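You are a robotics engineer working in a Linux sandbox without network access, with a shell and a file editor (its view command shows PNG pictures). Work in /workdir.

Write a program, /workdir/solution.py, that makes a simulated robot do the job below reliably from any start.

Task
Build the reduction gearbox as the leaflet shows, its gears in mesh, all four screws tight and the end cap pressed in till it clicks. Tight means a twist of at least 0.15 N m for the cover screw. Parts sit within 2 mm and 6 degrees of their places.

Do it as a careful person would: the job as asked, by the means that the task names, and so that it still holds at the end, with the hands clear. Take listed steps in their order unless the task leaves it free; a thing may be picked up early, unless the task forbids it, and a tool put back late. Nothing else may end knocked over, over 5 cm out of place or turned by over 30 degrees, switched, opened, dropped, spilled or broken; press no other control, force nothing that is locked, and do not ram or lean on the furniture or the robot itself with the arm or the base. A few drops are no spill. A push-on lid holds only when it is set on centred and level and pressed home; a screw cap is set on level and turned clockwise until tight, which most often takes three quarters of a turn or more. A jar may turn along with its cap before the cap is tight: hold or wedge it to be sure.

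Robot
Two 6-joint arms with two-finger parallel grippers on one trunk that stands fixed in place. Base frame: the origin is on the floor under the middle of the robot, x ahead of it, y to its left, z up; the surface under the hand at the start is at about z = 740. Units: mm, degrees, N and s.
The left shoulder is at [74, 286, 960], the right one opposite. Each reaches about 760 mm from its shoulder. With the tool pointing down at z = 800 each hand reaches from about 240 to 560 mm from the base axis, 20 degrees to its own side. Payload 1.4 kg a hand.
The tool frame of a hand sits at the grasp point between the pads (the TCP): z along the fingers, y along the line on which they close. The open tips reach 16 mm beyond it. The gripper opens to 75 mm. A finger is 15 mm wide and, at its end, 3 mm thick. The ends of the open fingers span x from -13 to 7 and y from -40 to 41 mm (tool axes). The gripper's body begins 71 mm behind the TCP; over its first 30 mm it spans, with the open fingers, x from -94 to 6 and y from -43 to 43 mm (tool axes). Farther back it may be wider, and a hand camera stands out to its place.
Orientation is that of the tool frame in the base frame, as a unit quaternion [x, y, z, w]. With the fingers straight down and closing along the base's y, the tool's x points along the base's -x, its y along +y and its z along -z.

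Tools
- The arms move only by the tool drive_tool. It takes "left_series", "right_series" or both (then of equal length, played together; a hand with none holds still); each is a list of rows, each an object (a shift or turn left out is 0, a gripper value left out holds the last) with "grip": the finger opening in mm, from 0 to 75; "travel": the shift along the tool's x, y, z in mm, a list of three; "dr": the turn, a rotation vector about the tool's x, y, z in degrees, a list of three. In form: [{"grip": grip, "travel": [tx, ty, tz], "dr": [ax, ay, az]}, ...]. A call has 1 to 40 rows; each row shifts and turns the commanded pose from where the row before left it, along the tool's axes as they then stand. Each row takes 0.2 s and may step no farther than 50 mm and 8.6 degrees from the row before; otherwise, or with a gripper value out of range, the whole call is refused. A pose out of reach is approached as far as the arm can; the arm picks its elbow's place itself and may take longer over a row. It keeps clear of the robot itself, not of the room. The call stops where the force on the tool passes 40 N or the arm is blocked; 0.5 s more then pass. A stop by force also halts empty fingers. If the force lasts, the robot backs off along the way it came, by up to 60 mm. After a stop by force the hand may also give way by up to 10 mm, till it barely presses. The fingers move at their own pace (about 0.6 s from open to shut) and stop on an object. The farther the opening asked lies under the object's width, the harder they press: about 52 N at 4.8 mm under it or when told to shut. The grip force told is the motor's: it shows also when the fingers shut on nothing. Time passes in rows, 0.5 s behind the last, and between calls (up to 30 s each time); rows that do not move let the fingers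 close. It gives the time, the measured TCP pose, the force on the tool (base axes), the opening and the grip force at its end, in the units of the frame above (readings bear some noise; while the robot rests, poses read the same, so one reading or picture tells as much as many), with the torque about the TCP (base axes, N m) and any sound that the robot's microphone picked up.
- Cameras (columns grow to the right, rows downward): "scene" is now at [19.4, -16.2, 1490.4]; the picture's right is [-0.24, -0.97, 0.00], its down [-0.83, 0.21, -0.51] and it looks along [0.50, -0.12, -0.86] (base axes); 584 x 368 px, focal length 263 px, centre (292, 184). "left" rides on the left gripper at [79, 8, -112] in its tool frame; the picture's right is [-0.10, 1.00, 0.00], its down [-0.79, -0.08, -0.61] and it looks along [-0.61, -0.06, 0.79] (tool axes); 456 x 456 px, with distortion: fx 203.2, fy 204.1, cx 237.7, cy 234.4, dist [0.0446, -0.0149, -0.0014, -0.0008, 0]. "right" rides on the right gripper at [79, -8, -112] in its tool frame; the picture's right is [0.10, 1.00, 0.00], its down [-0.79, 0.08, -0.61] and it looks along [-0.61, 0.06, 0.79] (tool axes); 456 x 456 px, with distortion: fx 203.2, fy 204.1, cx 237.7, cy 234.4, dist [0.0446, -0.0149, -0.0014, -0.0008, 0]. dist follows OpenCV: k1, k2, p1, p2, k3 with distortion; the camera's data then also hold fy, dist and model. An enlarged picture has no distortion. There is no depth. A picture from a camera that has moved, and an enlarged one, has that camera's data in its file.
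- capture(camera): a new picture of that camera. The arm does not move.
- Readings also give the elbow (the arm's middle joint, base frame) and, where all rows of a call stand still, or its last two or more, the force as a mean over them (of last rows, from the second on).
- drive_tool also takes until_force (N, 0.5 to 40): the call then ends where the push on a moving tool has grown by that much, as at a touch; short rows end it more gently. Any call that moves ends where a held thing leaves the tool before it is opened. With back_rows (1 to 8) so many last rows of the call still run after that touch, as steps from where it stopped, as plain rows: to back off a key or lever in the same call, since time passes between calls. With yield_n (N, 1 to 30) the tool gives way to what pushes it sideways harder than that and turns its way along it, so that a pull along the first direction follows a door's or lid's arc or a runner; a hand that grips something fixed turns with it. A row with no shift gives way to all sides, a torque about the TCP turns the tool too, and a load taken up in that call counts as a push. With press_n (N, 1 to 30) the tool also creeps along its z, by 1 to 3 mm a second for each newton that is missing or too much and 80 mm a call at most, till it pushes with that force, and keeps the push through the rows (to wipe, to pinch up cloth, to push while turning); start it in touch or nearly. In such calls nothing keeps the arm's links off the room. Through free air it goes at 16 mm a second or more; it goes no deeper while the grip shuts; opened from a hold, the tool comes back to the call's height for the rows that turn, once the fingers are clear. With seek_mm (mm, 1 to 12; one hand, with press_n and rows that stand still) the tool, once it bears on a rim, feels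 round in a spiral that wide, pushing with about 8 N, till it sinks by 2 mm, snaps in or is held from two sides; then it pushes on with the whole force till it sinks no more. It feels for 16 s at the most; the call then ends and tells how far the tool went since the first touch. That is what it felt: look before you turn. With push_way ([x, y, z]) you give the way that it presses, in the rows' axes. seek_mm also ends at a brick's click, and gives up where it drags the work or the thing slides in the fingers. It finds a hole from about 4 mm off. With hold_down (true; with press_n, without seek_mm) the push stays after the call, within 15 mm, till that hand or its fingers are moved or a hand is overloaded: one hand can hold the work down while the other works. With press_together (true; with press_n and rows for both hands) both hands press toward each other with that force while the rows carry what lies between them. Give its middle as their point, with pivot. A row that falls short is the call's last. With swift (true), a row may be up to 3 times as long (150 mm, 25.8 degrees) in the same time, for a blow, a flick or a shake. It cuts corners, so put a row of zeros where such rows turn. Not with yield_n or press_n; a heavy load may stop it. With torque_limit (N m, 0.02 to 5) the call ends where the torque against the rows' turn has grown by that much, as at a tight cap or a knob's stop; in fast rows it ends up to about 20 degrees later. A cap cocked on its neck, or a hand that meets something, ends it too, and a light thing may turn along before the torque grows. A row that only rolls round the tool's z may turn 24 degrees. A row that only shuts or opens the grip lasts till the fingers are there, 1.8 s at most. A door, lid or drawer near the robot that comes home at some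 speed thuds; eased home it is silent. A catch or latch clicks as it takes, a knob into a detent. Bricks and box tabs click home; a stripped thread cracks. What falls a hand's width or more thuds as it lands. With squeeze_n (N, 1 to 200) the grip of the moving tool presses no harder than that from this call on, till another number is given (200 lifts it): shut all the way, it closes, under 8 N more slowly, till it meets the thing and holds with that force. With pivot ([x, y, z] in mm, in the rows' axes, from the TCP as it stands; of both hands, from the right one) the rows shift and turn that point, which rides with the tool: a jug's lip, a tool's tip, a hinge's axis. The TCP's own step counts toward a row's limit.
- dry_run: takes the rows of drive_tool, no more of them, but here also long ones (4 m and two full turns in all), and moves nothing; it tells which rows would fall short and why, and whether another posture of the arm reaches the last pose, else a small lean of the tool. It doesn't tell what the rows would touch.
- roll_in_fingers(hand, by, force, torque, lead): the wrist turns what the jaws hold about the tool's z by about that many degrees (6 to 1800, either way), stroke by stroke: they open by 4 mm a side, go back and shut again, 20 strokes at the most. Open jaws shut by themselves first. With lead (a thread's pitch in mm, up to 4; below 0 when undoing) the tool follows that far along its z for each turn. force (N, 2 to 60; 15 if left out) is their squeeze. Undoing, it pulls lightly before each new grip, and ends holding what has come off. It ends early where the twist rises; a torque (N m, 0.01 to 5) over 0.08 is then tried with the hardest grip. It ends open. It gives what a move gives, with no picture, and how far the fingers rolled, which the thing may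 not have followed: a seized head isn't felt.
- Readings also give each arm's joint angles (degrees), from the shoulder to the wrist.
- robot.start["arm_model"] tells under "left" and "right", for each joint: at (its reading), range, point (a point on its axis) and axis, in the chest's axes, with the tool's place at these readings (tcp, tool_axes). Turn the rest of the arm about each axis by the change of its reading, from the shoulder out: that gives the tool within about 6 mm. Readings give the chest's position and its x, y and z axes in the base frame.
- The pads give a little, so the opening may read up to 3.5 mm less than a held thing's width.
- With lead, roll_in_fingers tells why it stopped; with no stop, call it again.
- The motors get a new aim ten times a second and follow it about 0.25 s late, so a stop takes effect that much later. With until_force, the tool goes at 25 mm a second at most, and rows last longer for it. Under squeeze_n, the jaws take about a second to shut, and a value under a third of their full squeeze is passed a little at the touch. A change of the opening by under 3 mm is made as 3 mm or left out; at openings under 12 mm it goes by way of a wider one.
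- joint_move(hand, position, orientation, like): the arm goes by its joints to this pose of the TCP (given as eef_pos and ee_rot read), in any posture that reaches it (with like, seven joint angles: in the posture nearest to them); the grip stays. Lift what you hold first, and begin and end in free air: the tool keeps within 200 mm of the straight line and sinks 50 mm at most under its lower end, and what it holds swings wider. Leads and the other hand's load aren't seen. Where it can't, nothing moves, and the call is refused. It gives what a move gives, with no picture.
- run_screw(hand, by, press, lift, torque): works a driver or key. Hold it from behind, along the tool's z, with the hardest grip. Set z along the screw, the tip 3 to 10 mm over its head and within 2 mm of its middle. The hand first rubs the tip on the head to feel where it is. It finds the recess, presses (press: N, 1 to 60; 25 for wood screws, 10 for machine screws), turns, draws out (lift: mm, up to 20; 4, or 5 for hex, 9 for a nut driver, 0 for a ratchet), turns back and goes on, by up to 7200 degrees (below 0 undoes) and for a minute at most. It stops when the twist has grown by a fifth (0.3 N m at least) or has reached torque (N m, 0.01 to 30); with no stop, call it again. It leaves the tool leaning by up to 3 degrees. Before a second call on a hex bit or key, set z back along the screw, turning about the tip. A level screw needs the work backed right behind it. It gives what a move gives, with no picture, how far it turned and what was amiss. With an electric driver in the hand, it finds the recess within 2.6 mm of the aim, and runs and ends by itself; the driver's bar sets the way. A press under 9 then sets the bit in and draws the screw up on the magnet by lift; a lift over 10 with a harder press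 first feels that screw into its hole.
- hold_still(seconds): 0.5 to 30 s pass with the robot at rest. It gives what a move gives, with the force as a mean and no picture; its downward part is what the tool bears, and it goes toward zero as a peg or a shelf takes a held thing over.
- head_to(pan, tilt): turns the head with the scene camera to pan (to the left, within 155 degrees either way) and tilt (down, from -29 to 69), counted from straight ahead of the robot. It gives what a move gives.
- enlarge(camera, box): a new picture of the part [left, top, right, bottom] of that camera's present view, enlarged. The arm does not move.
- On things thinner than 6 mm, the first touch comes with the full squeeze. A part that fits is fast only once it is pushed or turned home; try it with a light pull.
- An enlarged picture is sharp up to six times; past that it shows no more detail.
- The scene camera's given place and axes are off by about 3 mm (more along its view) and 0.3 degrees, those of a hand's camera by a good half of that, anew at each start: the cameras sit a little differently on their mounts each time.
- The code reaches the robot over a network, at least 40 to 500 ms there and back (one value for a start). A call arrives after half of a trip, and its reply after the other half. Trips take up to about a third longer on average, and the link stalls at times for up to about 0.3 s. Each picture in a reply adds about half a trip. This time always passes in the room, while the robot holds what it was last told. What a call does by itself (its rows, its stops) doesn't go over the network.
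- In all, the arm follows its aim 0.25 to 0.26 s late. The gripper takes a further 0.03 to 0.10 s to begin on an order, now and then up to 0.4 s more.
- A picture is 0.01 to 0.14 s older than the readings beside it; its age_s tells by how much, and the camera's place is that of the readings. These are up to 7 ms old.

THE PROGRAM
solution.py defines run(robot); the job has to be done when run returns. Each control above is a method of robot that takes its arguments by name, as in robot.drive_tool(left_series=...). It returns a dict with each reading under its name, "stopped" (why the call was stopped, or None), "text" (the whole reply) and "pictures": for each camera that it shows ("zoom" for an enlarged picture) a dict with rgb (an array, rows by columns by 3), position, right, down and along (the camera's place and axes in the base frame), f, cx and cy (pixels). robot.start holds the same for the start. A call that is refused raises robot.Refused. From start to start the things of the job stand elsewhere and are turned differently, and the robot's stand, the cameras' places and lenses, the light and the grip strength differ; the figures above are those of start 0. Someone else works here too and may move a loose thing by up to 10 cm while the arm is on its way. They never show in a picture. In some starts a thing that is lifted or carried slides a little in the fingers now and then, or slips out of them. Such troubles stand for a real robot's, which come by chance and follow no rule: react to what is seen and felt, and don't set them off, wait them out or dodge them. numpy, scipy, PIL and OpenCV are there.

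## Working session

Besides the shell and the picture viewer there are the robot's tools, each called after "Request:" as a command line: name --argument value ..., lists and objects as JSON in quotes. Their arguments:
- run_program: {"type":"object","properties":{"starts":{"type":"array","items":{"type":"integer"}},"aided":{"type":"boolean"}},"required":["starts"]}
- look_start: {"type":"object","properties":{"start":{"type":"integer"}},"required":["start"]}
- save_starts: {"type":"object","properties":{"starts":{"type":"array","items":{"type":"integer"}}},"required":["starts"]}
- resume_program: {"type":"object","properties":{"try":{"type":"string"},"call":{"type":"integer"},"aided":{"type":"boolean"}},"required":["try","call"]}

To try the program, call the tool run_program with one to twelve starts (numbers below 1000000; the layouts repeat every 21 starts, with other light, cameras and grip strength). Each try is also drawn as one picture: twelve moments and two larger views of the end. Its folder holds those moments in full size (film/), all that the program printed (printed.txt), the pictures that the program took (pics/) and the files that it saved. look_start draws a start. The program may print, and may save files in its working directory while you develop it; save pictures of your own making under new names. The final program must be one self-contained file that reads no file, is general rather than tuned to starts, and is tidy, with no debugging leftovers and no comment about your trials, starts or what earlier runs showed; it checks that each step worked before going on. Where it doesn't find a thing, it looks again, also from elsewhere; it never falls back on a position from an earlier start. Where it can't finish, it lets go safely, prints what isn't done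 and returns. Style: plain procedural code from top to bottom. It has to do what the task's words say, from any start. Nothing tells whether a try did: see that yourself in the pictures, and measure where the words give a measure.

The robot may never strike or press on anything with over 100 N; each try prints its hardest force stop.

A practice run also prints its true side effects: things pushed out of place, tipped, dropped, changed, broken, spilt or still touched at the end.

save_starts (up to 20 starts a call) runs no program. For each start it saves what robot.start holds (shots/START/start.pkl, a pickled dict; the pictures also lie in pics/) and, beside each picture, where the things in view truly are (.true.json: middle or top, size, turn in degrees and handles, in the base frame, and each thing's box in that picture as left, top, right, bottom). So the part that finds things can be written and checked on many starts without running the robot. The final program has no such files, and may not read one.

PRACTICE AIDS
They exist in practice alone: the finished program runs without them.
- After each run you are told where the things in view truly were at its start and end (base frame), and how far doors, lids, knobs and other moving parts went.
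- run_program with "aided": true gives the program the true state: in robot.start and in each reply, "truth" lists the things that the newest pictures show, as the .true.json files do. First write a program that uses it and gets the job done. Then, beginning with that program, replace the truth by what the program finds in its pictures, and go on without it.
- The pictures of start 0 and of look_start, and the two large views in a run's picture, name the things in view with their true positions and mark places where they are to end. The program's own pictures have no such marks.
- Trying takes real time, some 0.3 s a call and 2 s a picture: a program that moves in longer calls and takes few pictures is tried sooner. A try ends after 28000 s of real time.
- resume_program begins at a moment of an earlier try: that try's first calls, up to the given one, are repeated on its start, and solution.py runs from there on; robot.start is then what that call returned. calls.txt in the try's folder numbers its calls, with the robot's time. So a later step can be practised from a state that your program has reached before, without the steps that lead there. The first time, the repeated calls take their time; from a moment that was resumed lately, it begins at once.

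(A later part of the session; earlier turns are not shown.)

```bash
cd /workdir && wc -l src/*.py && awk 'length>120 {print FILENAME":"FNR": "$0}' src/*.py
```

```text
   207 src/1_base.py
   150 src/2_shapes.py
   246 src/3_vision.py
   230 src/4_survey.py
   274 src/5_motion.py
   494 src/6_grasps.py
   331 src/7_steps.py
    28 src/9_run.py
  1960 total
src/2_shapes.py:74:         [(0, 0, *size, CHAMFER) for size in ((93.75, 47.8, 12.7, 0.35), (93.75, 47.8, 12.7, 6.75), (92.7, 46.8, 12, 7.9),
src/5_motion.py:60:     """Tool poses up, across at the lowest level that clears everything, and down to the goal, with a halt at each corner."""
src/5_motion.py:137:         return np.r_[(np.array(misses) / [1, 1, 1.3, 0.35, 0.35, 0.25]).ravel(), numbers[:3] / [5, 5, 1], numbers[3:] / 1.7]
src/5_motion.py:221:             if other["kind"] == kind and norm((middle_of(kind, other["pose"]) - middle_of(kind, thing["pose"]))[:2]) < 12:
src/6_grasps.py:32:             ways += [hold(width, -0.5 - 0.21 * height, tilt, across * along, at, 3) for tilt in (-15, 0, 15, 28, 36, 43, 48)]
src/6_grasps.py:79:     """For each tool pose, the cost of a hand camera that hangs too low for a good view of a seat, or looks along a shaft."""
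src/6_grasps.py:90:         cost += 2 * (norm((poses - failed)[..., :2, 3], axis=-1) < 30) * (norm((poses - failed)[..., :3, :3], axis=(-2, -1)) < 0.5)
src/6_grasps.py:93:     cost[np.isfinite(cost)] += np.where(reach > 6, np.clip(1 - reach / 40, 0, 1) + (inverse(hand, near)[0][:, 5] / 130) ** 2, np.inf)
src/6_grasps.py:97:     cost[np.isfinite(cost)] += np.where(hitting, np.inf, crowding(maps, near, fingers) + (gap > RELEASE) * blindness(maps, near))
src/6_grasps.py:115:     """For each spot of the map: its place, the free space round it (below zero within things) and how far it is from an arm."""
src/6_grasps.py:146:     """The first carry on the cheapest way to bring a thing to one of some targets, with up to two stops on the bench."""
src/6_grasps.py:178:                 plans.append({"cost": total.min(), "thing": thing, "hand": hand, "grasp": way["pose"], "gap": 4, "askew": True,
src/6_grasps.py:219:             plans.append({"cost": cost.min(), "thing": thing, "hand": hand, "touch": touches[cost.argmin()], "stroke": stroke})
src/6_grasps.py:234:         cost[~look_up(cv2.erode(state["mat"].astype("u1"), round_kernel(margin)), apply(paths[:, -1], rim)).all(1)] += price
src/6_grasps.py:248:         starting = np.array([effort(hand, thing["pose"] @ way["pose"][None], way["width"], 6, maps)[0] + way["cost"] for way in ways])
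src/6_grasps.py:250:             total = cost[cheapest] + way["cost"] + 2 * effort(hand, paths[cheapest, ::2] @ way["pose"], way["width"], 6, maps).max(1)
src/6_grasps.py:253:                           "width": way["width"], "path": paths[k], "in way": [parts[n] for n in np.flatnonzero(in_way[k])]})
src/7_steps.py:48:     it on a spiral, and a gear that stands on teeth also to and fro. Tells whether it got down; if not, it is lifted back."""
src/7_steps.py:140:         poses = [gearbox @ resting(kind, (0, 0), leaning, azimuth, level) for level in ((57, 67) if covered else (13.5, FLANGE))
src/7_steps.py:141:                  for leaning, azimuth in ([(78, azimuth) for azimuth in range(0, 360, 20)] if kind == "screw" else [(0, 0)])]
src/7_steps.py:189:             stroke = max((run[good] for run, good in zip(*(np.split(each, np.flatnonzero(~fine)) for each in (angles, fine)))), key=len)
src/7_steps.py:228:     move(hand, [raised(at(angle), 28) for angle in np.r_[angles[0], arc(angles[0], angles[len(angles) // 2])]], swift=True)
src/7_steps.py:262:     seats = [seat for seat in seats if not any(other in SHAFTS and kind in SHAFTS and np.allclose(seat[:2, 3], taken[:2, 3])
src/7_steps.py:279:         plan = fetch([thing] if on_gearbox(thing) else loose(kind), [state["housing"]["pose"] @ raised(seat, rise) for seat in seats])
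src/9_run.py:9:     steps += [("floor bearing", install, "bearing", seats(POCKET_FLOOR, (x, 0)), DESCENTS["floor bearing"]) for x in POCKETS]
src/9_run.py:14:     steps += [("cover bearing", install, "bearing", seats(FLANGE + 6, (x, 0)), DESCENTS["end bearing" if x else "middle bearing"])
```

```bash
cd /workdir && cat src/1_base.py src/2_shapes.py
```

```text
"""Builds the reduction gearbox of the leaflet.

The head camera maps the bench. The hand cameras fit outline models of the parts, first to
calibrate the arms and then to guide every grasp and every insertion. Lengths are in mm, angles
in degrees, and a pose is a 4 x 4 matrix in the base frame.
"""
from contextlib import suppress

import cv2
import numpy as np
from numpy.linalg import inv, norm
from scipy.optimize import least_squares
from scipy.spatial.transform import Rotation

X, Y, Z = np.eye(3)
BENCH = 740.0
SIDE = {"left": 1, "right": -1}
LIMITS = np.array([[-148, 173], [-88, 118], [2, 175], [-88, 88], [2, 178], [-118, 118]], float)
STIFFNESS = np.radians([250, 250, 250, 11, 11, 9.5])   # of the joints, in N m a degree

cv2.setNumThreads(1)
state = {}   # the robot, its last readings and all that has been measured in this run


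class Trouble(Exception):
    """A check has failed."""


def require(condition, trouble):
    if not condition:
        raise Trouble(trouble)


# ---------------------------------------------------------------- poses

def frame(place=(0, 0, 0), axes=np.eye(3)):
    place, axes = np.asarray(place, float), np.asarray(axes, float)
    pose = np.zeros(np.broadcast_shapes(place.shape[:-1], axes.shape[:-2]) + (4, 4))
    pose[..., :3, :3], pose[..., :3, 3], pose[..., 3, 3] = axes, place, 1
    return pose


def turn(axis, degrees):
    """The pose (or poses) that turns about a unit axis."""
    vectors = np.radians(degrees)[..., None] * axis
    axes = Rotation.from_rotvec(vectors.reshape(-1, 3)).as_matrix()
    return frame(axes=axes.reshape(vectors.shape[:-1] + (3, 3)))


def twist(six):
    return frame(six[:3], Rotation.from_rotvec(six[3:], degrees=True).as_matrix())


def untwist(pose):
    return np.r_[pose[:3, 3], Rotation.from_matrix(pose[:3, :3]).as_rotvec(degrees=True)]


def apply(pose, points):
    """Points of a frame in the frame above; for several poses, one set of points for each."""
    shift = pose[..., None, :3, 3] if pose.ndim > 2 else pose[:3, 3]
    return np.asarray(points, float) @ np.swapaxes(pose[..., :3, :3], -1, -2) + shift


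def raised(pose, height):
    return frame(np.asarray(height, float)[..., None] * Z) @ pose


def heading(vector):
    return np.degrees(np.arctan2(vector[..., 1], vector[..., 0]))


def lean(pose):
    return np.degrees(np.arccos(np.clip(pose[..., 2, 2], -1, 1)))


def standing(x, y, yaw=0.0):
    return frame([x, y, BENCH]) @ turn(Z, yaw)


def pointing(azimuth, tilt):
    """Tool axes with a level closing line; the fingers lean from straight down toward the azimuth."""
    return turn(Z, azimuth) @ turn(Y, 180 - np.asarray(tilt, float))


# ---------------------------------------------------------------- kinematics

def arm_base(hand):
    return np.array([60, 300 * SIDE[hand], 960.0])


def forward(hand, joints):
    s, q = SIDE[hand], np.moveaxis(np.asarray(joints, float), -1, 0)
    return (frame(arm_base(hand)) @ turn(Z, -s * q[0]) @ frame([20, 0, 0]) @ turn(Y, q[1])
            @ frame([0, 0, 264]) @ turn(Y, q[2]) @ frame([-60, 0, 245]) @ turn(Y, q[3])
            @ frame([0, 0, 73.9]) @ turn(X, s * (90 - q[4])) @ turn(Z, -s * q[5]) @ frame([44.2, 0, 166.3]))


def inverse(hand, pose):
    """Joint angles for tool poses, and how much farther the arm could stretch."""
    s, axes = SIDE[hand], pose[..., :3, :3]
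    wrist = pose[..., :3, 3] - axes @ [44.2, 0, 166.3] - arm_base(hand)
    swing = heading(wrist)
    local = turn(Z, -swing)[..., :3, :3] @ axes
    side = np.arcsin(np.clip(-local[..., 1, 2], -1, 1))
    pitch = np.arctan2(local[..., 0, 2], local[..., 2, 2]) % (2 * np.pi)
    roll = np.arctan2(local[..., 1, 0], local[..., 1, 1])
    out = np.hypot(wrist[..., 0], wrist[..., 1]) - 20 - 73.9 * np.sin(pitch)
    up = wrist[..., 2] - 73.9 * np.cos(pitch)
    span, forearm = np.hypot(out, up), np.hypot(60, 245)
    bend = np.arccos(np.clip((span ** 2 - 264 ** 2 - forearm ** 2) / (2 * 264 * forearm), -1, 1))
    shoulder = np.arctan2(out, up) - np.arctan2(forearm * np.sin(bend), 264 + forearm * np.cos(bend))
    elbow = bend + np.arctan2(60, 245)
    joints = np.degrees(np.stack([-s * np.radians(swing), shoulder, elbow, pitch - shoulder - elbow,
                                  np.pi / 2 - s * side, -s * roll], -1))
    return joints, 264 + forearm - span


def trunk_room(pose):
    """How far the hand camera and the gripper keep from the robot's trunk, which is in the way only low down."""
    ahead = apply(pose, [(85, 0, -117), (-44, 0, -80)])[..., 0] - [176, 234]
    return ahead.min(-1) + 3 * np.maximum(pose[..., 2, 3] - 930, 0)


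def room(hand, pose):
    """How far tool poses are from the trunk and the arm's limits. The joint readings are off, and so the
    reach is also judged by where the head camera puts the poses: a hand that is overstretched droops."""
    joints, reach = inverse(hand, pose)
    angles = np.array([joints, joints - state["offsets"][hand]])
    angle_room = np.minimum(angles - LIMITS[:, 0], LIMITS[:, 1] - angles).min((0, -1))
    reach = np.minimum(reach, inverse(hand, inv(state["head error"]) @ pose)[1]) + state["daring"]
    return np.min([reach, 2 * angle_room, trunk_room(pose)], 0)


def jacobian(hand, pose):
    """For each joint, the tool's shift in metres and its turn in radians for a radian of it."""
    joints = inverse(hand, pose)[0]
    here = forward(hand, joints)
    moves = np.array([untwist(inv(here) @ moved) for moved in forward(hand, joints + 0.01 * np.eye(6))])
    return np.c_[moves[:, :3] @ here[:3, :3].T * np.degrees(0.1), moves[:, 3:] @ here[:3, :3].T * 100]


def straining(hand, pose, load):
    """What to command so that the soft arm stands at a pose and exerts a force and a torque there."""
    return shifted_joints(hand, pose, jacobian(hand, pose) @ load / STIFFNESS)


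# ---------------------------------------------------------------- readings and plain moves

def call(control, **arguments):
    try:
        reply = getattr(state["robot"], control)(**arguments)
    except state["robot"].Refused as refusal:
        raise Trouble(f"the robot has refused a call ({refusal})")
    state["read"].update(reply)
    state["heard"] += str(reply.get("heard", ""))
    return reply


def read_pose(hand):
    read = state["read"]
    return frame(read[hand + "_eef_pos"], Rotation.from_quat(read[hand + "_ee_rot"]).as_matrix())


def opening(hand):
    return state["read"][hand + "_opening"]


def shifted_joints(hand, pose, offsets):
    joints = inverse(hand, pose)[0]
    return forward(hand, joints + offsets) @ inv(forward(hand, joints)) @ pose


def tool(hand):
    """Where the tool truly is."""
    return shifted_joints(hand, read_pose(hand), state["offsets"][hand])


def drive(hand, poses, grip=None, step=40.0, rest=0, start=None, **options):
    """Sets the fingers, takes the tool through the poses on straight lines, and rests for some rows. The
    rows count from where the tool is, which makes up for its lag, or else from a commanded start."""
    rows = [] if grip is None else [{"grip": float(np.clip(grip, 0, 75))}]
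    here = read_pose(hand) if start is None else shifted_joints(hand, start, -state["offsets"][hand])
    for pose in poses:
        goal = shifted_joints(hand, pose, -state["offsets"][hand])
        shift, spin = goal[:3, 3] - here[:3, 3], untwist(inv(here) @ goal)[3:]
        count = int(max(norm(shift) / step, norm(spin) / (25 if options.get("swift") else 8))) + 1
        for _ in range(count):
            row = np.r_[shift @ here[:3, :3], spin] / count
            rows.append({"travel": row[:3].tolist(), "dr": row[3:].tolist()})
            here = here @ twist(row)
    rows += [{} for _ in range(rest)]
    for first in range(0, len(rows), 40):
        reply = call("drive_tool", **{hand + "_series": rows[first:first + 40]}, **options)
        if reply["stopped"]:
            break
    return reply


def move(hand, poses, **options):
    """A drive that is meant to meet nothing hard and to lose nothing."""
    stopped = drive(hand, poses, rest=1, **options)["stopped"]
    require(not stopped, stopped)
    require(norm((poses[-1] - tool(hand))[:3, 3]) < 30, "the arm doesn't get where it should")


def set_grip(hand, width, **options):
    return drive(hand, [], grip=width, **options)


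# ---------------------------------------------------------------- shapes of the parts
# A block is (x, y, half length, half width, corner radius, bottom, top). A rim is the outline of a
# block at one height, with +1 where its inside is the brighter side, -1 the darker, 0 either.
# The two rims of a CHAMFER are easily mixed up, so in sharp views they count only where they hide what is behind.

CHAMFER = 2
COUNTS = {"bearing": 6, "output": 1, "cluster": 1, "pinion": 1, "cover": 1, "screw": 4, "cap": 1}
SHAFTS = ("output", "cluster", "pinion")
FLANGE, POCKET_FLOOR = 49.0, 6.6
POCKETS = (-45, 0, 45)
SCREW_HOLES = [(x, y) for x in (-80, 80) for y in (-35, 35)]
DOWELS = [(30, 42.5), (-30, -42.5)]


def disc(radius, bottom, top, x=0, y=0):
    return x, y, radius, radius, radius, bottom, top


def ring(radius, height, polarity=0, x=0, y=0):
    return x, y, radius, radius, radius, height, polarity


def outline(x, y, half_x, half_y, radius, height, step):
    """Points and counter-clockwise tangents round a rectangle with round corners."""
    points, normals = [], []
    for k, signs in enumerate(((1, 1), (-1, 1), (-1, -1), (1, -1))):
        corner = np.multiply(signs, [half_x - radius, half_y - radius])
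        count = max(4, int(1.57 * radius / step))
        angles = (k + (np.arange(count) + 0.5) / count) * np.pi / 2
        normals.append(np.c_[np.cos(angles), np.sin(angles)])
        points.append(corner + radius * normals[-1])
        out = np.array([np.cos((k + 1) * np.pi / 2), np.sin((k + 1) * np.pi / 2)])
        along = np.arange(step / 2, 2 * abs(corner[k % 2]), step)
        normals.append(np.tile(out, (len(along), 1)))
        points.append(corner + radius * out + np.outer(along, [-out[1], out[0]]))
    points, normals = np.vstack(points) + [x, y], np.vstack(normals)
    level = np.zeros(len(points))
    return np.c_[points, level + height], np.c_[-normals[:, 1], normals[:, 0], level]


def shape(blocks, rims, rods=(), hollows=(), step=1.0, dark=False):
    """An outline model. Rods show their two sides; of a dark thing only the silhouette counts."""
    lines = [outline(*rim[:6], step) for rim in rims]
    return {"blocks": blocks, "hollows": hollows, "rods": rods, "dark": dark,
            "points": np.vstack([points for points, _ in lines]),
            "tangents": np.vstack([tangents for _, tangents in lines]),
            "polarity": np.concatenate([[rim[6]] * len(line[0]) for rim, line in zip(rims, lines)])}


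def shaft_shape(length, gears):
    """A shaft with gears, each given as (root radius, bottom, top) from the lowest up."""
    root, _, top = gears[-1]
    blocks = [disc(4.5, 0, length), disc(5.82, 1.4, length - 1.4), disc(8.55, 8, 45.5)]
    blocks += [disc(*gear) for gear in gears] + [disc(r + 4.4, low + 1.5, high - 2) for r, low, high in gears]
    rims = [ring(4.5, length), ring(5.82, length - 1.4), ring(8.55, 45.5), ring(root, top), ring(8.55, 8), ring(4.5, 0)]
    model = shape(blocks, rims, [(5.82, 48.5, length - 2), (8.55, top + 1, 45), (8.55, 8.5, gears[0][1])])
    model["silhouette"] = shape(blocks, [ring(block[2], height) for block in blocks for height in block[5:]],
                                [block[4:] for block in blocks], dark=True)
    return model


SHAPES = {
    "housing": shape(
        [(0, 0, 94, 48, 13, 0, FLANGE)] + [disc(2.95, 0, 56.7, *at) for at in DOWELS],
        [(0, 0, 94, 48, 13.2, FLANGE, 1), (0, 0, 82, 37, 34.4, FLANGE, -1)]
        + [ring(3.3, FLANGE, -1, *at) for at in SCREW_HOLES]
        + [ring(*size, x) for x in POCKETS for size in ((15.2, 13.5, -1), (14.1, POCKET_FLOOR, 1))],
        hollows=[(0, 0, 82, 37, 34.4, 13.5, 60)] + [disc(14.12, POCKET_FLOOR, 20, x) for x in POCKETS], step=2.0),
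    "cover": shape(
        [(0, 0, 93.7, 47.8, 12.7, 0, 6.75), (0, 0, 92.7, 46.8, 12, 0, 7.9), (0, 0, 66, 21, 21, 0, 16.4),
         (0, 0, 64.6, 19.6, 19.6, 0, 18)],
        [(0, 0, *size, CHAMFER) for size in ((93.75, 47.8, 12.7, 0.35), (93.75, 47.8, 12.7, 6.75), (92.7, 46.8, 12, 7.9),
                                             (66, 21, 21, 16.4), (64.6, 19.6, 19.6, 18))]
        + [ring(4.11, 7.9, -1, *at) for at in SCREW_HOLES] + [ring(2.97, 7.9, 0, *at) for at in DOWELS]
        + [ring(*size, CHAMFER, x) for x in POCKETS for size in ((14.12, 16.8), (15.2, 18))],
        hollows=[disc(14.12, 6, 30, x) for x in POCKETS] + [disc(15.2, 16.8, 30, x) for x in POCKETS]
        + [disc(9.2, -5, 30, x) for x in POCKETS] + [disc(4.1, -5, 30, *at) for at in SCREW_HOLES], step=1.5),
    "bearing": shape([disc(14, 1, 6.9), disc(13, 0, 8)], [ring(8.42, 8), ring(11.74, 8)], step=0.7),
    "cap": shape([disc(14, 0, 4), disc(17, 3.9, 10.8), disc(15.8, 4, 12)],
                 [ring(17, 10.8), ring(17, 3.9), ring(15.8, 12)], [(17, 4, 10.8)], dark=True),
    "screw": shape([disc(3.0, 0, 16), disc(3.8, 0.9, 16), disc(6.5, 16, 23.5), disc(6.0, 16, 24)],
                   [ring(3.0, 0), ring(3.8, 0.9), ring(6.5, 16), ring(6.5, 23.5), ring(6.0, 24)],
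                   [(3.8, 1, 16), (6.5, 16, 23.5)], step=0.7, dark=True),
    "output": shaft_shape(80, [(26.5, 8.5, 21.1)]),
    "cluster": shaft_shape(55.5, [(13.05, 8.5, 21.1), (26.5, 24, 36.7)]),
    "pinion": shaft_shape(80, [(13.05, 24, 37)]),
}

# One finger's outline as the hand camera sees it, with y counted from the finger's inner face.
FINGER_EDGE = np.array([[6.28, 14.79, -30.04], [5.89, 7.59, -12.08], [5.66, 2.7, 16.15],
                        [4.99, 0.1, 15.39], [-6.12, -0.11, 14.41], [-28.46, 0.47, -11.46]])
# Its cross sections: z, x of the back, x of the front, thickness.
FINGER_CUTS = np.array([[-58, -94, 7, 25], [-43, -70, 7, 20], [-30, -49, 7, 15], [-12, -30, 6.5, 7.6],
                        [1, -19, 6.5, 5.4], [16, -6, 6, 2.7]])


def block_distance(points, block):
    x, y, half_x, half_y, radius, bottom, top = block
    u, v = abs(points[..., 0] - x) - half_x + radius, abs(points[..., 1] - y) - half_y + radius
    flat = np.hypot(np.maximum(u, 0), np.maximum(v, 0)) + np.minimum(np.maximum(u, v), 0) - radius
    return np.maximum(flat, np.maximum(bottom - points[..., 2], points[..., 2] - top))


def distance(model, points):
    """Signed distance of points, given in the model's own frame, from its body."""
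    if "parts" in model:
        return np.min([distance(part, apply(inv(seat), points)) for part, seat in model["parts"]], 0)
    gap = np.min([block_distance(points, block) for block in model["blocks"]], 0)
    for hollow in model["hollows"]:
        gap = np.maximum(gap, -block_distance(points, hollow))
    return gap


def gearbox_shape():
    """The outline model of the gearbox as far as it is built, in the housing's frame."""
    parts = [("housing", np.eye(4))] + state["built"]
    shown = ("cover" if "cover" in dict(parts) else "housing", "bearing")
    edged = [(SHAPES[kind], seat) for kind, seat in parts if kind in shown]
    return {"parts": [(SHAPES[kind], seat) for kind, seat in parts], "dark": False,
            "points": np.vstack([apply(seat, model["points"]) for model, seat in edged]),
            "tangents": np.vstack([model["tangents"] @ seat[:3, :3].T for model, seat in edged]),
            "polarity": np.concatenate([model["polarity"] for model, _ in edged])}


def block_points(block, step):
    return np.vstack([outline(*block[:5], height, step)[0] for height in block[5:]])


def finger_points(width, side):
    """Points on the two faces of one finger, in the tool frame."""
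    z = np.r_[-58:-10:8, -10:15:4, 16]
    back, front, thick = (np.interp(z, FINGER_CUTS[:, 0], FINGER_CUTS[:, k]) for k in (1, 2, 3))
    return np.vstack([np.c_[back + share * (front - back), side * (width / 2 + y), z]
                      for share in np.linspace(0, 1, 7) for y in (0 * z, thick)])


def both_fingers(width):
    return np.vstack([finger_points(width, 1), finger_points(width, -1)])


def body_blocks(hand):
    """The gripper's body, the wrist and the hand camera, in the tool frame."""
    return [(-44, 0, 51, 44, 5, -100, -58), (-44, 0, 36, 29, 5, -100, -58), (-44, 0, 21, 14, 5, -100, -58),
            disc(32, -170, -100, -44), (85, 8 * SIDE[hand], 15, 15, 2, -132, -102), (35, 0, 45, 8, 2, -126, -112)]


def body_points(hand):
    return np.vstack([block_points(block, 14) for block in body_blocks(hand)])
```

```bash
cd /workdir && cat src/3_vision.py src/4_survey.py
```

```text
# ---------------------------------------------------------------- fitting outlines to pictures

REACHES = (8, 5, 3, 2.5, 2.5)   # how many pixels from a model's edge a fit looks, round by round


def pixels(view, points):
    """Where points of the base frame lie in a view."""
    local = apply(inv(view["pose"]), points)
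    return local[..., :2] / np.maximum(local[..., 2:], 1) * view["f"] + view["centre"]


def on_level(view, pixel, height):
    """The points at a height that lie behind pixels."""
    flat = (np.asarray(pixel, float) - view["centre"]) / view["f"]
    rays = np.concatenate([flat, np.ones_like(flat[..., :1])], -1) @ view["pose"][:3, :3].T
    eye = view["pose"][:3, 3]
    return eye + rays * (height - eye[2]) / np.minimum(rays[..., 2:], -1e-3)


def sample(image, at):
    if not at.size:
        return np.zeros(at.shape[:-1] + image.shape[2:])
    flat = at.reshape(len(at), -1, 2).astype("f4")
    values = cv2.remap(image, flat[..., 0], flat[..., 1], cv2.INTER_LINEAR, borderMode=cv2.BORDER_REPLICATE)
    return values.reshape(at.shape[:-1] + image.shape[2:])


def as_view(picture):
    axes = np.column_stack([picture["right"], picture["down"], picture["along"]])
    rgb = cv2.GaussianBlur(np.asarray(picture["rgb"], "f4"), (0, 0), 0.7)
    return {"rgb": rgb, "f": picture["f"], "centre": np.array([picture["cx"], picture["cy"]]) - 0.5,
            "pose": frame(picture["position"], Rotation.from_matrix(axes).as_matrix()),
            "free": np.ones(rgb.shape[:2], "f4")}


def hide(view, points):
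    """Marks what lies behind the hull of these points as hidden in a view."""
    hull = cv2.convexHull(np.clip(pixels(view, points), -9000, 9000).astype("i4"))
    cv2.fillConvexPoly(view["free"], hull, 0)
    cv2.polylines(view["free"], [hull], True, 0, 7)
    view.pop("slopes", None)


def hide_thing(view, kind, pose):
    for block in SHAPES[kind]["blocks"]:
        hide(view, apply(pose, block_points(block, 4)))


def enlarged(camera, whole, middle, share):
    """A picture of a share of a camera's whole view, round a pixel of it."""
    size = np.array(whole["rgb"].shape[1::-1], float)
    half = size / 2 * np.clip(share, 1 / 6, 1)
    middle = np.clip(middle, half, size - half)
    box = np.r_[middle - half, middle + half].tolist()
    return as_view(call("enlarge", camera=camera, box=box)["pictures"]["zoom"])


def zoom(camera, whole, points):
    at = pixels(whole, points)
    return enlarged(camera, whole, (at.min(0) + at.max(0)) / 2, (np.ptp(at, axis=0) / whole["rgb"].shape[1::-1]).max())


def camera_view(camera, points):
    """What a camera sees round the points, with the camera where it truly is and the hands marked as hidden."""
    lens = state["lens"][camera]
    pose = tool(camera) @ state["mount"][camera] if camera in SIDE else state["head error"] @ lens["pose"]
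    view = dict(zoom(camera, dict(lens, pose=pose), points), pose=pose)
    for hand in [camera] if camera in SIDE else SIDE:
        for side in (1, -1):
            finger = finger_points(opening(hand), side)
            for part in (finger[:, 2] >= -11, finger[:, 2] <= -9):
                hide(view, apply(tool(hand), finger[part]))
        for block in [(-44, 0, 51, 60, 5, -75, -56)] if camera == hand else body_blocks(hand):
            hide(view, apply(tool(hand), block_points(block, 20)))
        if camera != hand:
            elbow, wrist = state["read"][hand + "_elbow"], apply(tool(hand), [-44.2, 0, -200])
            hide(view, np.vstack([joint + block_points(disc(48, -40, 40), 20) for joint in (elbow, wrist)]))
    return view


def surround(model, pose, margin):
    """Points that enclose a thing with a margin."""
    points = apply(pose, model["points"][::3])
    return np.vstack([points + margin * way for way in (X, -X, Y, -Y)])


def visible_edges(view, model, pose, exact=False):
    """The model's edge points that the camera can see, their pixels, normals there and polarities.
    A view may bring a map of the heights of other things that stand in its way."""
    eye = apply(inv(pose), view["pose"][:3, 3])
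    points, tangents, polarity = [model["points"]], [model["tangents"]], [model["polarity"]]
    for radius, bottom, top in model.get("rods", ()):
        z = np.arange(bottom + 0.5, top, 1.0)
        for side in (1, -1):
            angle = np.arctan2(eye[1], eye[0]) + side * np.arccos(min(radius / norm(eye[:2]), 1))
            points.append(np.c_[0 * z + radius * np.cos(angle), 0 * z + radius * np.sin(angle), z])
            tangents.append(np.tile(side * Z, (len(z), 1)))
            polarity.append(0 * z)
    points, tangents, polarity = np.vstack(points), np.vstack(tangents), np.concatenate(polarity)
    at = pixels(view, apply(pose, points))
    along = pixels(view, apply(pose, points + 0.1 * tangents)) - at
    normals = along[:, ::-1] * [-1, 1] / (norm(along, axis=1)[:, None] + 1e-12)
    keep, steps = np.ones(len(points), bool), np.r_[0.8, 1.6, 2.6, 4:30:2, 30:90:4]
    rays = (eye - points) / norm(eye - points, axis=1)[:, None]
    if "heights" in view:
        sights = apply(pose, points[:, None] + steps[:, None] * rays[:, None])
        keep &= (sights[..., 2] > look_up(view["heights"], sights) - 2.5).all(1)
    if "dark" in model:
        steps = np.r_[steps, -steps] if model["dark"] else steps
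        keep &= distance(model, points[:, None] + steps[:, None] * rays[:, None]).min(1) > -0.05
        chamfer = keep & (polarity == CHAMFER) & (exact and view["f"] > norm(eye))
        keep[chamfer] = distance(model, points[chamfer, None] - steps[:4, None] * rays[chamfer, None]).min(1) > -0.05
        polarity = np.where(polarity == CHAMFER, 0, polarity)
        if model["dark"]:
            aside = 0.6 * np.c_[normals, 0 * polarity] @ (inv(pose) @ view["pose"])[:3, :3].T
            depth = distance(model, (points + aside)[:, None] + steps[:, None] * rays[:, None]).min(1)
            polarity = np.where(depth > 0, -1, 1)
    keep = np.flatnonzero(keep)
    if np.ptp(points[:, 0]) > 100:   # the far edges of a large thing crowd together and would outvote the near ones
        keep = keep[np.sort(np.unique(np.round(at[keep] / 3) @ [1, 1j], return_index=True)[1])]
    return points[keep], at[keep], normals[keep], polarity[keep]


def in_sight(view, at):
    inside = ((at > 3) & (at < np.array(view["rgb"].shape[1::-1]) - 4)).all(1)
    return inside & (sample(view["free"], at[:, None])[:, 0] > 0.5)


def nearest_edges(view, at, normals, polarity, reach):
    """Along each normal: the offset of the likeliest edge in the picture, and a weight for it."""
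    offsets = np.arange(-reach - 1.5, reach + 1.6, 0.5)
    line = at[:, None] + offsets[:, None] * normals[:, None]
    profile = sum(sample(view["rgb"], line + k * normals[:, None, ::-1] * [-1, 1]) for k in (-1, 0, 1)) / 3
    slope, offsets = profile[:, 2:] - profile[:, :-2], offsets[1:-1]
    strength = norm(slope, axis=2) * (slope.sum(2) * polarity[:, None] <= 0)
    peaks = (strength[:, 1:-1] >= strength[:, :-2]) & (strength[:, 1:-1] > strength[:, 2:])
    score = peaks * np.sqrt(strength[:, 1:-1]) * np.exp(-(offsets[1:-1] / reach) ** 2)
    rows, top = np.arange(len(at)), score.argmax(1) + 1
    before, peak, after = (strength[rows, top + k] for k in (-1, 0, 1))
    contrast = peak / (profile[rows, top + 1].mean(1) + 30) * (score.max(1) > 0)
    between = 0.25 * (before - after) / np.minimum(before - 2 * peak + after, -1e-6)
    return offsets[top] + np.clip(between, -0.5, 0.5), np.clip((contrast - 0.035) / 0.12, 0, 1)


def fit(view, model, pose, spread, reaches=REACHES):
    """Refines a pose so that the model's edges meet the picture's, within a spread of six numbers
    along and about the model's axes. Gives the pose and the share of edge points that match."""
    start, stiffness = pose, np.diag(1 / np.square(spread))
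    for reach in reaches:
        points, at, normals, polarity = visible_edges(view, model, pose, exact=reach < 4)
        seen = in_sight(view, at)
        if seen.sum() < np.clip(0.25 * len(seen), 12, 40):
            return start, 0.0
        points, at, normals, polarity = points[seen], at[seen], normals[seen], polarity[seen]
        offsets, trust = nearest_edges(view, at, normals, polarity, reach)
        goals = at + offsets[:, None] * normals
        for _ in range(4):
            relative = inv(view["pose"]) @ pose
            local = apply(relative, points)
            errors = ((goals - pixels(view, apply(pose, points))) * normals).sum(1)
            slope = np.c_[normals, -(normals * local[:, :2]).sum(1) / local[:, 2]] * view["f"] / local[:, 2:]
            slope = slope @ relative[:3, :3]
            slope = np.c_[slope, np.radians(np.cross(points, slope))]
            weighted = slope.T * trust / (1 + (4 * errors / reach) ** 2) ** 2
            pull = weighted @ errors + stiffness @ untwist(inv(pose) @ start)
            pose = pose @ twist(np.linalg.solve(weighted @ slope + stiffness, pull))
    return pose, float(np.mean((abs(errors) < 1.2) & (trust > 0.1)))


def slope_maps(view):
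    """At half size, how plainly the picture has an edge of each of 16 directions, with either polarity or its own."""
    if "slopes" not in view:
        small = cv2.GaussianBlur(cv2.pyrDown(np.log(view["rgb"] + 30)), (0, 0), 0.8)
        shown = cv2.erode(cv2.resize(view["free"], small.shape[1::-1]), np.ones((3, 3)))
        dx, dy = (np.moveaxis(cv2.Sobel(small, -1, k, 1 - k), 2, 0) * shown / 8 for k in (1, 0))
        maps = []
        for angle in np.arange(8, dtype="f4") * np.pi / 8:
            across, along = dx * np.cos(angle) + dy * np.sin(angle), dx * np.sin(angle) - dy * np.cos(angle)
            maps.append(np.clip([abs(across).sum(0), -across.sum(0), across.sum(0)] - 0.7 * abs(along).sum(0), 0, 0.2))
        view["slopes"] = [(either, own) for either, own, _ in maps] + [(either, own) for either, _, own in maps]
    return view["slopes"]


def displacement(view, point, shifts):
    """How far a point moves with shifts of its pixel: level where the camera looks steeply, else across the view."""
    depth = apply(inv(view["pose"]), point)[2]
    if view["pose"][2, 3] - point[2] > depth / 2:
        return on_level(view, pixels(view, point) + shifts, point[2]) - point
    return shifts @ view["pose"][:3, :2].T * depth / view["f"]


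def search(view, model, poses, span):
    """Slides each pose by up to span mm across and down the picture. Gives the best places, best first."""
    slopes, found = slope_maps(view), []
    for pose in poses:
        points, at, normals, polarity = visible_edges(view, model, pose)
        chosen = np.arange(0, len(at), len(at) // 150 + 1)
        points, middle = apply(pose, points), apply(pose, model["points"].mean(0))
        strides = displacement(view, middle, 2 * np.eye(2))
        far = (span / norm(strides, axis=1)).astype(int) + 1
        flows = np.stack([pixels(view, points + stride) - at for stride in strides], -1) / 2
        bins = np.round(heading(normals * np.where(polarity < 0, -1, 1)[:, None]) / 22.5).astype(int) % 16
        votes = np.zeros(2 * far[::-1] + 1, "f4")
        for k in chosen:
            votes += cv2.warpAffine(slopes[bins[k]][int(polarity[k] != 0)], np.c_[flows[k], at[k] / 2 - flows[k] @ far],
                                    votes.shape[::-1], flags=cv2.INTER_NEAREST | cv2.WARP_INVERSE_MAP)
        shift = np.array(np.unravel_index(votes.argmax(), votes.shape))[::-1] - far
        found.append((votes.max() / max(len(chosen), 1), frame(displacement(view, middle, 2 * shift)) @ pose))
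    return [pose for _, pose in sorted(found, key=lambda item: -item[0])]


def best(fits):
    return max(fits, key=lambda result: result[1])


def match(view, model, poses, span, spread, reaches=REACHES):
    """The best fit of a model near any of these poses, and its quality."""
    return best(fit(view, model, pose, spread, reaches) for pose in search(view, model, poses, span)[:3])


def recoloured(view, rgb):
    """A view with another picture, which may be grey."""
    return dict(view, rgb=np.maximum(rgb.reshape(*view["free"].shape, -1), np.zeros(3)).astype("f4"))


def recognise(view, model, poses, span, spread):
    """Like match, by what tells a thing best: a bearing by the red of its seal, other things by their colours made
    stronger, a screw with the blue racks made bright, and a shiny shaft that isn't upright first by its silhouette."""
    rgb, large = view["rgb"], np.ptp(model["points"][:, 0]) > 100
    strong = 3 * rgb - 2 * rgb.mean(2, keepdims=True)
    if model is SHAPES["screw"]:
        strong += 5 * np.maximum(rgb[..., 2:] - 1.1 * rgb[..., 1:2], 0)
    vivid = recoloured(view, rgb @ [2, -1, -1] if model is SHAPES["bearing"] else strong)
    fits = [match(vivid, model, poses, span, spread, (14, 10) + REACHES if large else REACHES)]
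    if not large:
        fits.append(fit(vivid, model, poses[0], spread))
    if "silhouette" in model and lean(poses[0]) > 12:
        logs = np.log(rgb + 6)
        red, green, blue = np.moveaxis(logs - np.median(logs, axis=(0, 1)), -1, 0)
        matness = recoloured(view, np.maximum(200 - 900 * np.hypot(red - green, blue - green), 20))
        for pose in search(matness, model["silhouette"], poses, span)[:5]:
            pose = fit(matness, model["silhouette"], pose, spread, (20, 14, 8, 5, 4))[0]
            fits.append(fit(vivid, model, pose, np.minimum(spread, 3), REACHES[1:]))
    return best(fits)


# ---------------------------------------------------------------- the map of the bench
# The map is a view from the head straight down, with one pixel to a millimetre of the bench.

MAP_CORNER, MAP_SIZE = np.array([920, 700]), (740, 1400)
TILES = [(385, 370), (385, 0), (385, -390), (670, 390), (670, 0), (670, -410)]
RACK_TOP, RACK_SCREW_FOOT = BENCH + 13, BENCH + 4
RESTING_LEANS = {"bearing": (), "cap": (180,), "screw": (78, 180), "pinion": (90, 63, 105),
                 "output": (21, 90, 113), "cluster": (37, 46, 90, 143)}


def cell(points):
    """Column and row in the map under points."""
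    return (MAP_CORNER - np.asarray(points)[..., :2])[..., ::-1]


def look_up(grid, points):
    at = np.round(cell(points)).astype(int)
    return grid[np.clip(at[..., 1], 0, MAP_SIZE[0] - 1), np.clip(at[..., 0], 0, MAP_SIZE[1] - 1)]


def paint(grid, points, value, lower=False):
    """Raises (or lowers) the map to a value within the hull of the points."""
    hull = cv2.convexHull(np.clip(np.round(cell(points)), 0, np.array(MAP_SIZE[::-1]) - 1).astype("i4"))
    left, top, width, height = cv2.boundingRect(hull)
    inside = cv2.fillConvexPoly(np.zeros((height, width), "u1"), hull - np.int32([left, top]), 1) > 0
    part = grid[top:top + height, left:left + width]
    part[inside] = (np.minimum if lower else np.maximum)(part[inside], value)


def round_kernel(radius):
    return cv2.getStructuringElement(cv2.MORPH_ELLIPSE, (2 * radius + 1, 2 * radius + 1))


def blobs(mask, least, join=0):
    """The pixels of each connected patch of at least so many, largest first."""
    _, labels, stats, _ = cv2.connectedComponentsWithStats(cv2.dilate(mask.astype("u1"), round_kernel(join)))
    patches = [np.argwhere((labels == k) & mask)[:, ::-1] for k in np.flatnonzero(stats[:, 4] >= least) if k]
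    return sorted((patch for patch in patches if len(patch) >= least), key=len, reverse=True)


def stitch(tiles):
    eye = tiles[0]["pose"][:3, 3]
    view = {"f": eye[2] - BENCH, "centre": cell(eye), "pose": frame(eye, np.column_stack([-Y, -X, -Z])),
            "rgb": np.zeros(MAP_SIZE + (3,), "f4")}
    ground = on_level(view, np.indices(MAP_SIZE).transpose(1, 2, 0)[..., ::-1], BENCH)
    border = np.zeros(MAP_SIZE)
    for tile in tiles:
        at = pixels(tile, ground)
        inner = np.minimum(at, np.array(tile["rgb"].shape[1::-1]) - 1 - at).min(-1) * sample(tile["free"], at)
        view["rgb"][inner > border] = sample(tile["rgb"], at)[inner > border]
        border = np.maximum(border, inner)
    view["free"] = (border > 0).astype("f4")
    return view


def colours(view):
    """Masks of the colours that matter, judged against the mat's own colour."""
    logs, middle = np.log(view["rgb"] + 6), np.s_[220:560:4, 300:1100:4]
    usual = np.median(logs[middle][view["free"][middle] > 0], axis=0)
    red, green, blue = np.moveaxis(logs - usual, -1, 0)
    light, warm, cool = (red + green + blue) / 3, red - green, blue - green
    mat, fixture = (abs(warm - 0.02) < 0.12) & (abs(cool) < 0.09) & (light > -1.1), cool > 0.4
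    return {"mat": mat, "blue": fixture, "thing": ~mat & ~fixture, "black": ~fixture & (green < -0.85),
            "dark": ~mat & (cool < 0.55) & (green < -0.3),
            "red": (warm > 0.6) & (cool > -0.33 * warm), "brass": (warm > 0.2) & (cool < -0.33 * warm)}


def resting(kind, middle, leaning, azimuth, level=BENCH):
    """The pose of a thing that rests on a level with its middle over a point."""
    model = SHAPES[kind]
    centred = turn(Z, azimuth) @ turn(Y, leaning) @ frame([0, 0, -max(b[6] for b in model["blocks"]) / 2])
    lowest = min(apply(centred, block_points(block, 1))[:, 2].min() for block in model["blocks"])
    return frame([middle[0], middle[1], level - lowest]) @ centred


def resting_poses(kind, middle, level=BENCH):
    return [resting(kind, middle, leaning, azimuth, level) for leaning in RESTING_LEANS[kind]
            for azimuth in np.arange(0.0, 360, 360 if leaning == 180 else 20)]


def middle_of(kind, pose):
    return apply(pose, [0, 0, max(block[6] for block in SHAPES[kind]["blocks"]) / 2])


def rest_spread(kind, pose, height=1.0):
    """How freely a fit may move a resting thing, along and about its own axes."""
    if kind in ("housing", "cover"):
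        return 8, 8, height, 0.3 * height, 0.3 * height, 6
    if lean(pose) < 45 or lean(pose) > 170:
        tip = 4 if kind in SHAFTS or 2 < lean(pose) < 45 else 0.5
        return 6, 6, height, tip, tip, 0.01
    return height + 0.5, 6, 6, 10, 2 if kind == "screw" else 6, 0.01


def match_resting(view, kind, pose, span):
    return match(view, SHAPES[kind], [pose], span, rest_spread(kind, pose))


def silhouette(view, blocks, pose):
    inside = np.zeros(view["free"].shape, "u1")
    for block in blocks:
        at = np.round(pixels(view, apply(pose, block_points(block, 2))))
        cv2.fillConvexPoly(inside, cv2.convexHull(at.astype("i4")), 1)
    return inside > 0


def hide_clutter(view, masks):
    """Hides the leaflet and all else that reaches the map's far border. Gives the mat and the clutter's heights."""
    bare = np.zeros(MAP_SIZE, "u1")
    patch = blobs(cv2.morphologyEx(masks["mat"].astype("u1"), cv2.MORPH_OPEN, round_kernel(3)) > 0, 1)[0]
    bare[tuple(patch.T[::-1])] = 1
    mat = cv2.fillConvexPoly(np.zeros(MAP_SIZE, "u1"), cv2.convexHull(patch.astype("i4")), 1)
    solid = cv2.morphologyEx(((1 - bare) * view["free"]).astype("u1"), cv2.MORPH_OPEN, np.ones((41, 41)))
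    labels = cv2.connectedComponents(solid)[1]
    clutter = cv2.dilate((np.isin(labels, labels[:40]) * solid).astype("u1") * mat, round_kernel(6))
    view["free"] *= (1 - clutter) * mat
    return (mat > 0) & (clutter == 0), BENCH + np.minimum(4 * cv2.distanceTransform(clutter, cv2.DIST_L2, 3), 300)


def add_fixtures(view, masks, heights):
    """Enters the key, its stand and the racks in the heights, and hides their fittings. Gives the racks' tops."""
    for patch in blobs(masks["red"] & state["mat"], 700):
        bar = on_level(view, patch, BENCH + 100)
        paint(heights, bar, BENCH + 114)
        hide(view, bar)
    racks = np.zeros(MAP_SIZE, "u1")
    for patch in blobs(masks["blue"] & (view["free"] > 0), 900, join=6):
        top = RACK_TOP if np.ptp(patch[:, 0]) > 110 else BENCH + 40
        low, high = np.zeros(MAP_SIZE, "u1"), np.zeros(MAP_SIZE, "u1")
        paint(low, on_level(view, patch, BENCH), 1)
        paint(high, on_level(view, patch, top - 3), 1)
        heights[(low & high) > 0] = np.maximum(heights[(low & high) > 0], top)
        if top == RACK_TOP:
            racks |= low
        else:
            hide(view, on_level(view, patch, BENCH))
    return racks > 0


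def find_slab(view, model):
    """Where the gearbox or the loose cover stands on the bench, or None."""
    poses = [standing(560, -60, yaw) for yaw in np.arange(0, 180, 4.0)]
    pose, quality = match(view, model, poses, (480, 300), (8, 8, 3, 1, 1, 6))
    return standing(*pose[:2, 3], heading(pose[:3, 0])) if quality > 0.35 else None


def find_bearings(view, masks):
    radius = np.hypot(*np.indices((35, 35)) - 17)
    seal = ((radius > 8.5) & (radius < 12.3)).astype("f4")
    pattern = (seal - 1.5 * (radius < 6.5) - 0.5 * (radius > 14.5)) / seal.sum()
    votes = cv2.filter2D(masks["red"] * view["free"], -1, pattern.astype("f4"))
    found = []
    while votes.max() > 0.2:
        row, column = np.unravel_index(votes.argmax(), votes.shape)
        found.append(standing(*on_level(view, [column, row], BENCH + 8)[:2]))
        cv2.circle(votes, (int(column), int(row)), 22, 0, -1)
    return found


def find_round(view, masks, kind, patch, racks):
    """The best pose of a round part at a patch of the map, upright or as it may lie, and a score for it."""
    mine, shown, blocks = np.zeros(MAP_SIZE, bool), view["free"] > 0, SHAPES[kind]["blocks"]
    mine[tuple(patch.T[::-1])] = True
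    middle = on_level(view, patch.mean(0), BENCH + {"cap": 9, "screw": 7}.get(kind, 24))
    span = 22 if kind in SHAFTS else 8

    def scored(pose, quality):
        core = silhouette(view, [max(blocks, key=lambda block: block[2])], pose)
        filled = 1 - (core & masks["mat"]).sum() / max(core.sum(), 1)
        if kind == "screw":
            filled *= min(1, (core & masks["black"]).sum() / max(core.sum(), 1) / (0.2 if lean(pose) < 45 else 0.6))
        return pose, quality * filled * ((silhouette(view, blocks, pose) & mine).sum() / len(patch)) ** 0.5

    def centred(pose):
        moments = cv2.moments((silhouette(view, blocks, pose) & shown).astype("u1"))
        centre = np.array([moments["m10"], moments["m01"]]) / max(moments["m00"], 1)
        return frame(middle - on_level(view, centre, middle[2])) @ pose

    def likeness(pose):
        inside = silhouette(view, blocks, pose) & shown
        return (inside & mine).sum() / (inside | mine).sum()

    fits = [(None, 0.0)]
    if kind != "screw":
        fits.append(scored(*match_resting(view, kind, standing(*middle[:2]), span)))
    elif racks[mine].mean() > 0.6:
        foot = frame([*on_level(view, patch.mean(0), RACK_SCREW_FOOT + 19)[:2], RACK_SCREW_FOOT])
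        return scored(*match_resting(dict(view, heights=np.full(MAP_SIZE, RACK_TOP + 2)), kind, foot, span))
    if fits[-1][1] < 0.62 and kind in SHAFTS:
        poses = sorted(map(centred, resting_poses(kind, middle) + [standing(*middle[:2])]), key=likeness)[-8:]
        tried = [match_resting(view, kind, pose, 4) for pose in poses]
        fits.append(scored(*max(tried, key=lambda result: result[1] * likeness(result[0]) ** 2)))
    elif fits[-1][1] < 0.62:
        for pose in search(view, SHAPES[kind], resting_poses(kind, middle), span)[:6]:
            pose, score = scored(*fit(view, SHAPES[kind], pose, rest_spread(kind, pose)))
            fits.append((pose, score - 0.1 * (lean(pose) > 170)))
    return best(fits)


def find_loose(view, masks, wanted, racks):
    """The round parts that the map shows; wanted tells how many of each kind there should be."""
    found = []

    def add(kind, pose):
        found.append({"kind": kind, "pose": pose})
        hide_thing(view, kind, pose)

    def likely(kind, pose):
        return not any(kind == other and norm((pose - empty)[:2, 3]) < 15 and abs(lean(pose) - lean(empty)) < 12
                       for other, empty in state["ruled out"])

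    for pose in [pose for pose in find_bearings(view, masks) if likely("bearing", pose)][:wanted["bearing"]]:
        add("bearing", pose)
    for kind, colour, least, most in (("cluster", "brass", 500, 9000), ("output", "thing", 1600, 9000),
                                      ("cluster", "thing", 1600, 9000), ("cap", "dark", 500, 1900),
                                      ("pinion", "thing", 300, 3000), ("screw", "dark", 60, 700)):
        missing = wanted[kind] - [thing["kind"] for thing in found].count(kind)
        mask = cv2.morphologyEx((masks[colour] * view["free"]).astype("u1"), cv2.MORPH_OPEN, round_kernel(3)) > 0
        patches = [patch for patch in blobs(mask, least, join=3 * (colour == "thing"))
                   if len(patch) < most and max(norm(patch.mean(0) - cell(arm_base(hand))) < 790 for hand in SIDE)]
        fits = [find_round(view, masks, kind, patch, racks) for patch in patches[:10 * bool(missing)]]
        fits = [(pose, score) for pose, score in fits if score > 0.35 and likely(kind, pose)]
        taken = []
        for pose, _ in sorted(fits, key=lambda result: -result[1]):
            if len(taken) < missing and all(norm(middle_of(kind, pose) - other) > 10 for other in taken):
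                taken.append(middle_of(kind, pose))
                add(kind, pose)
    return found
```

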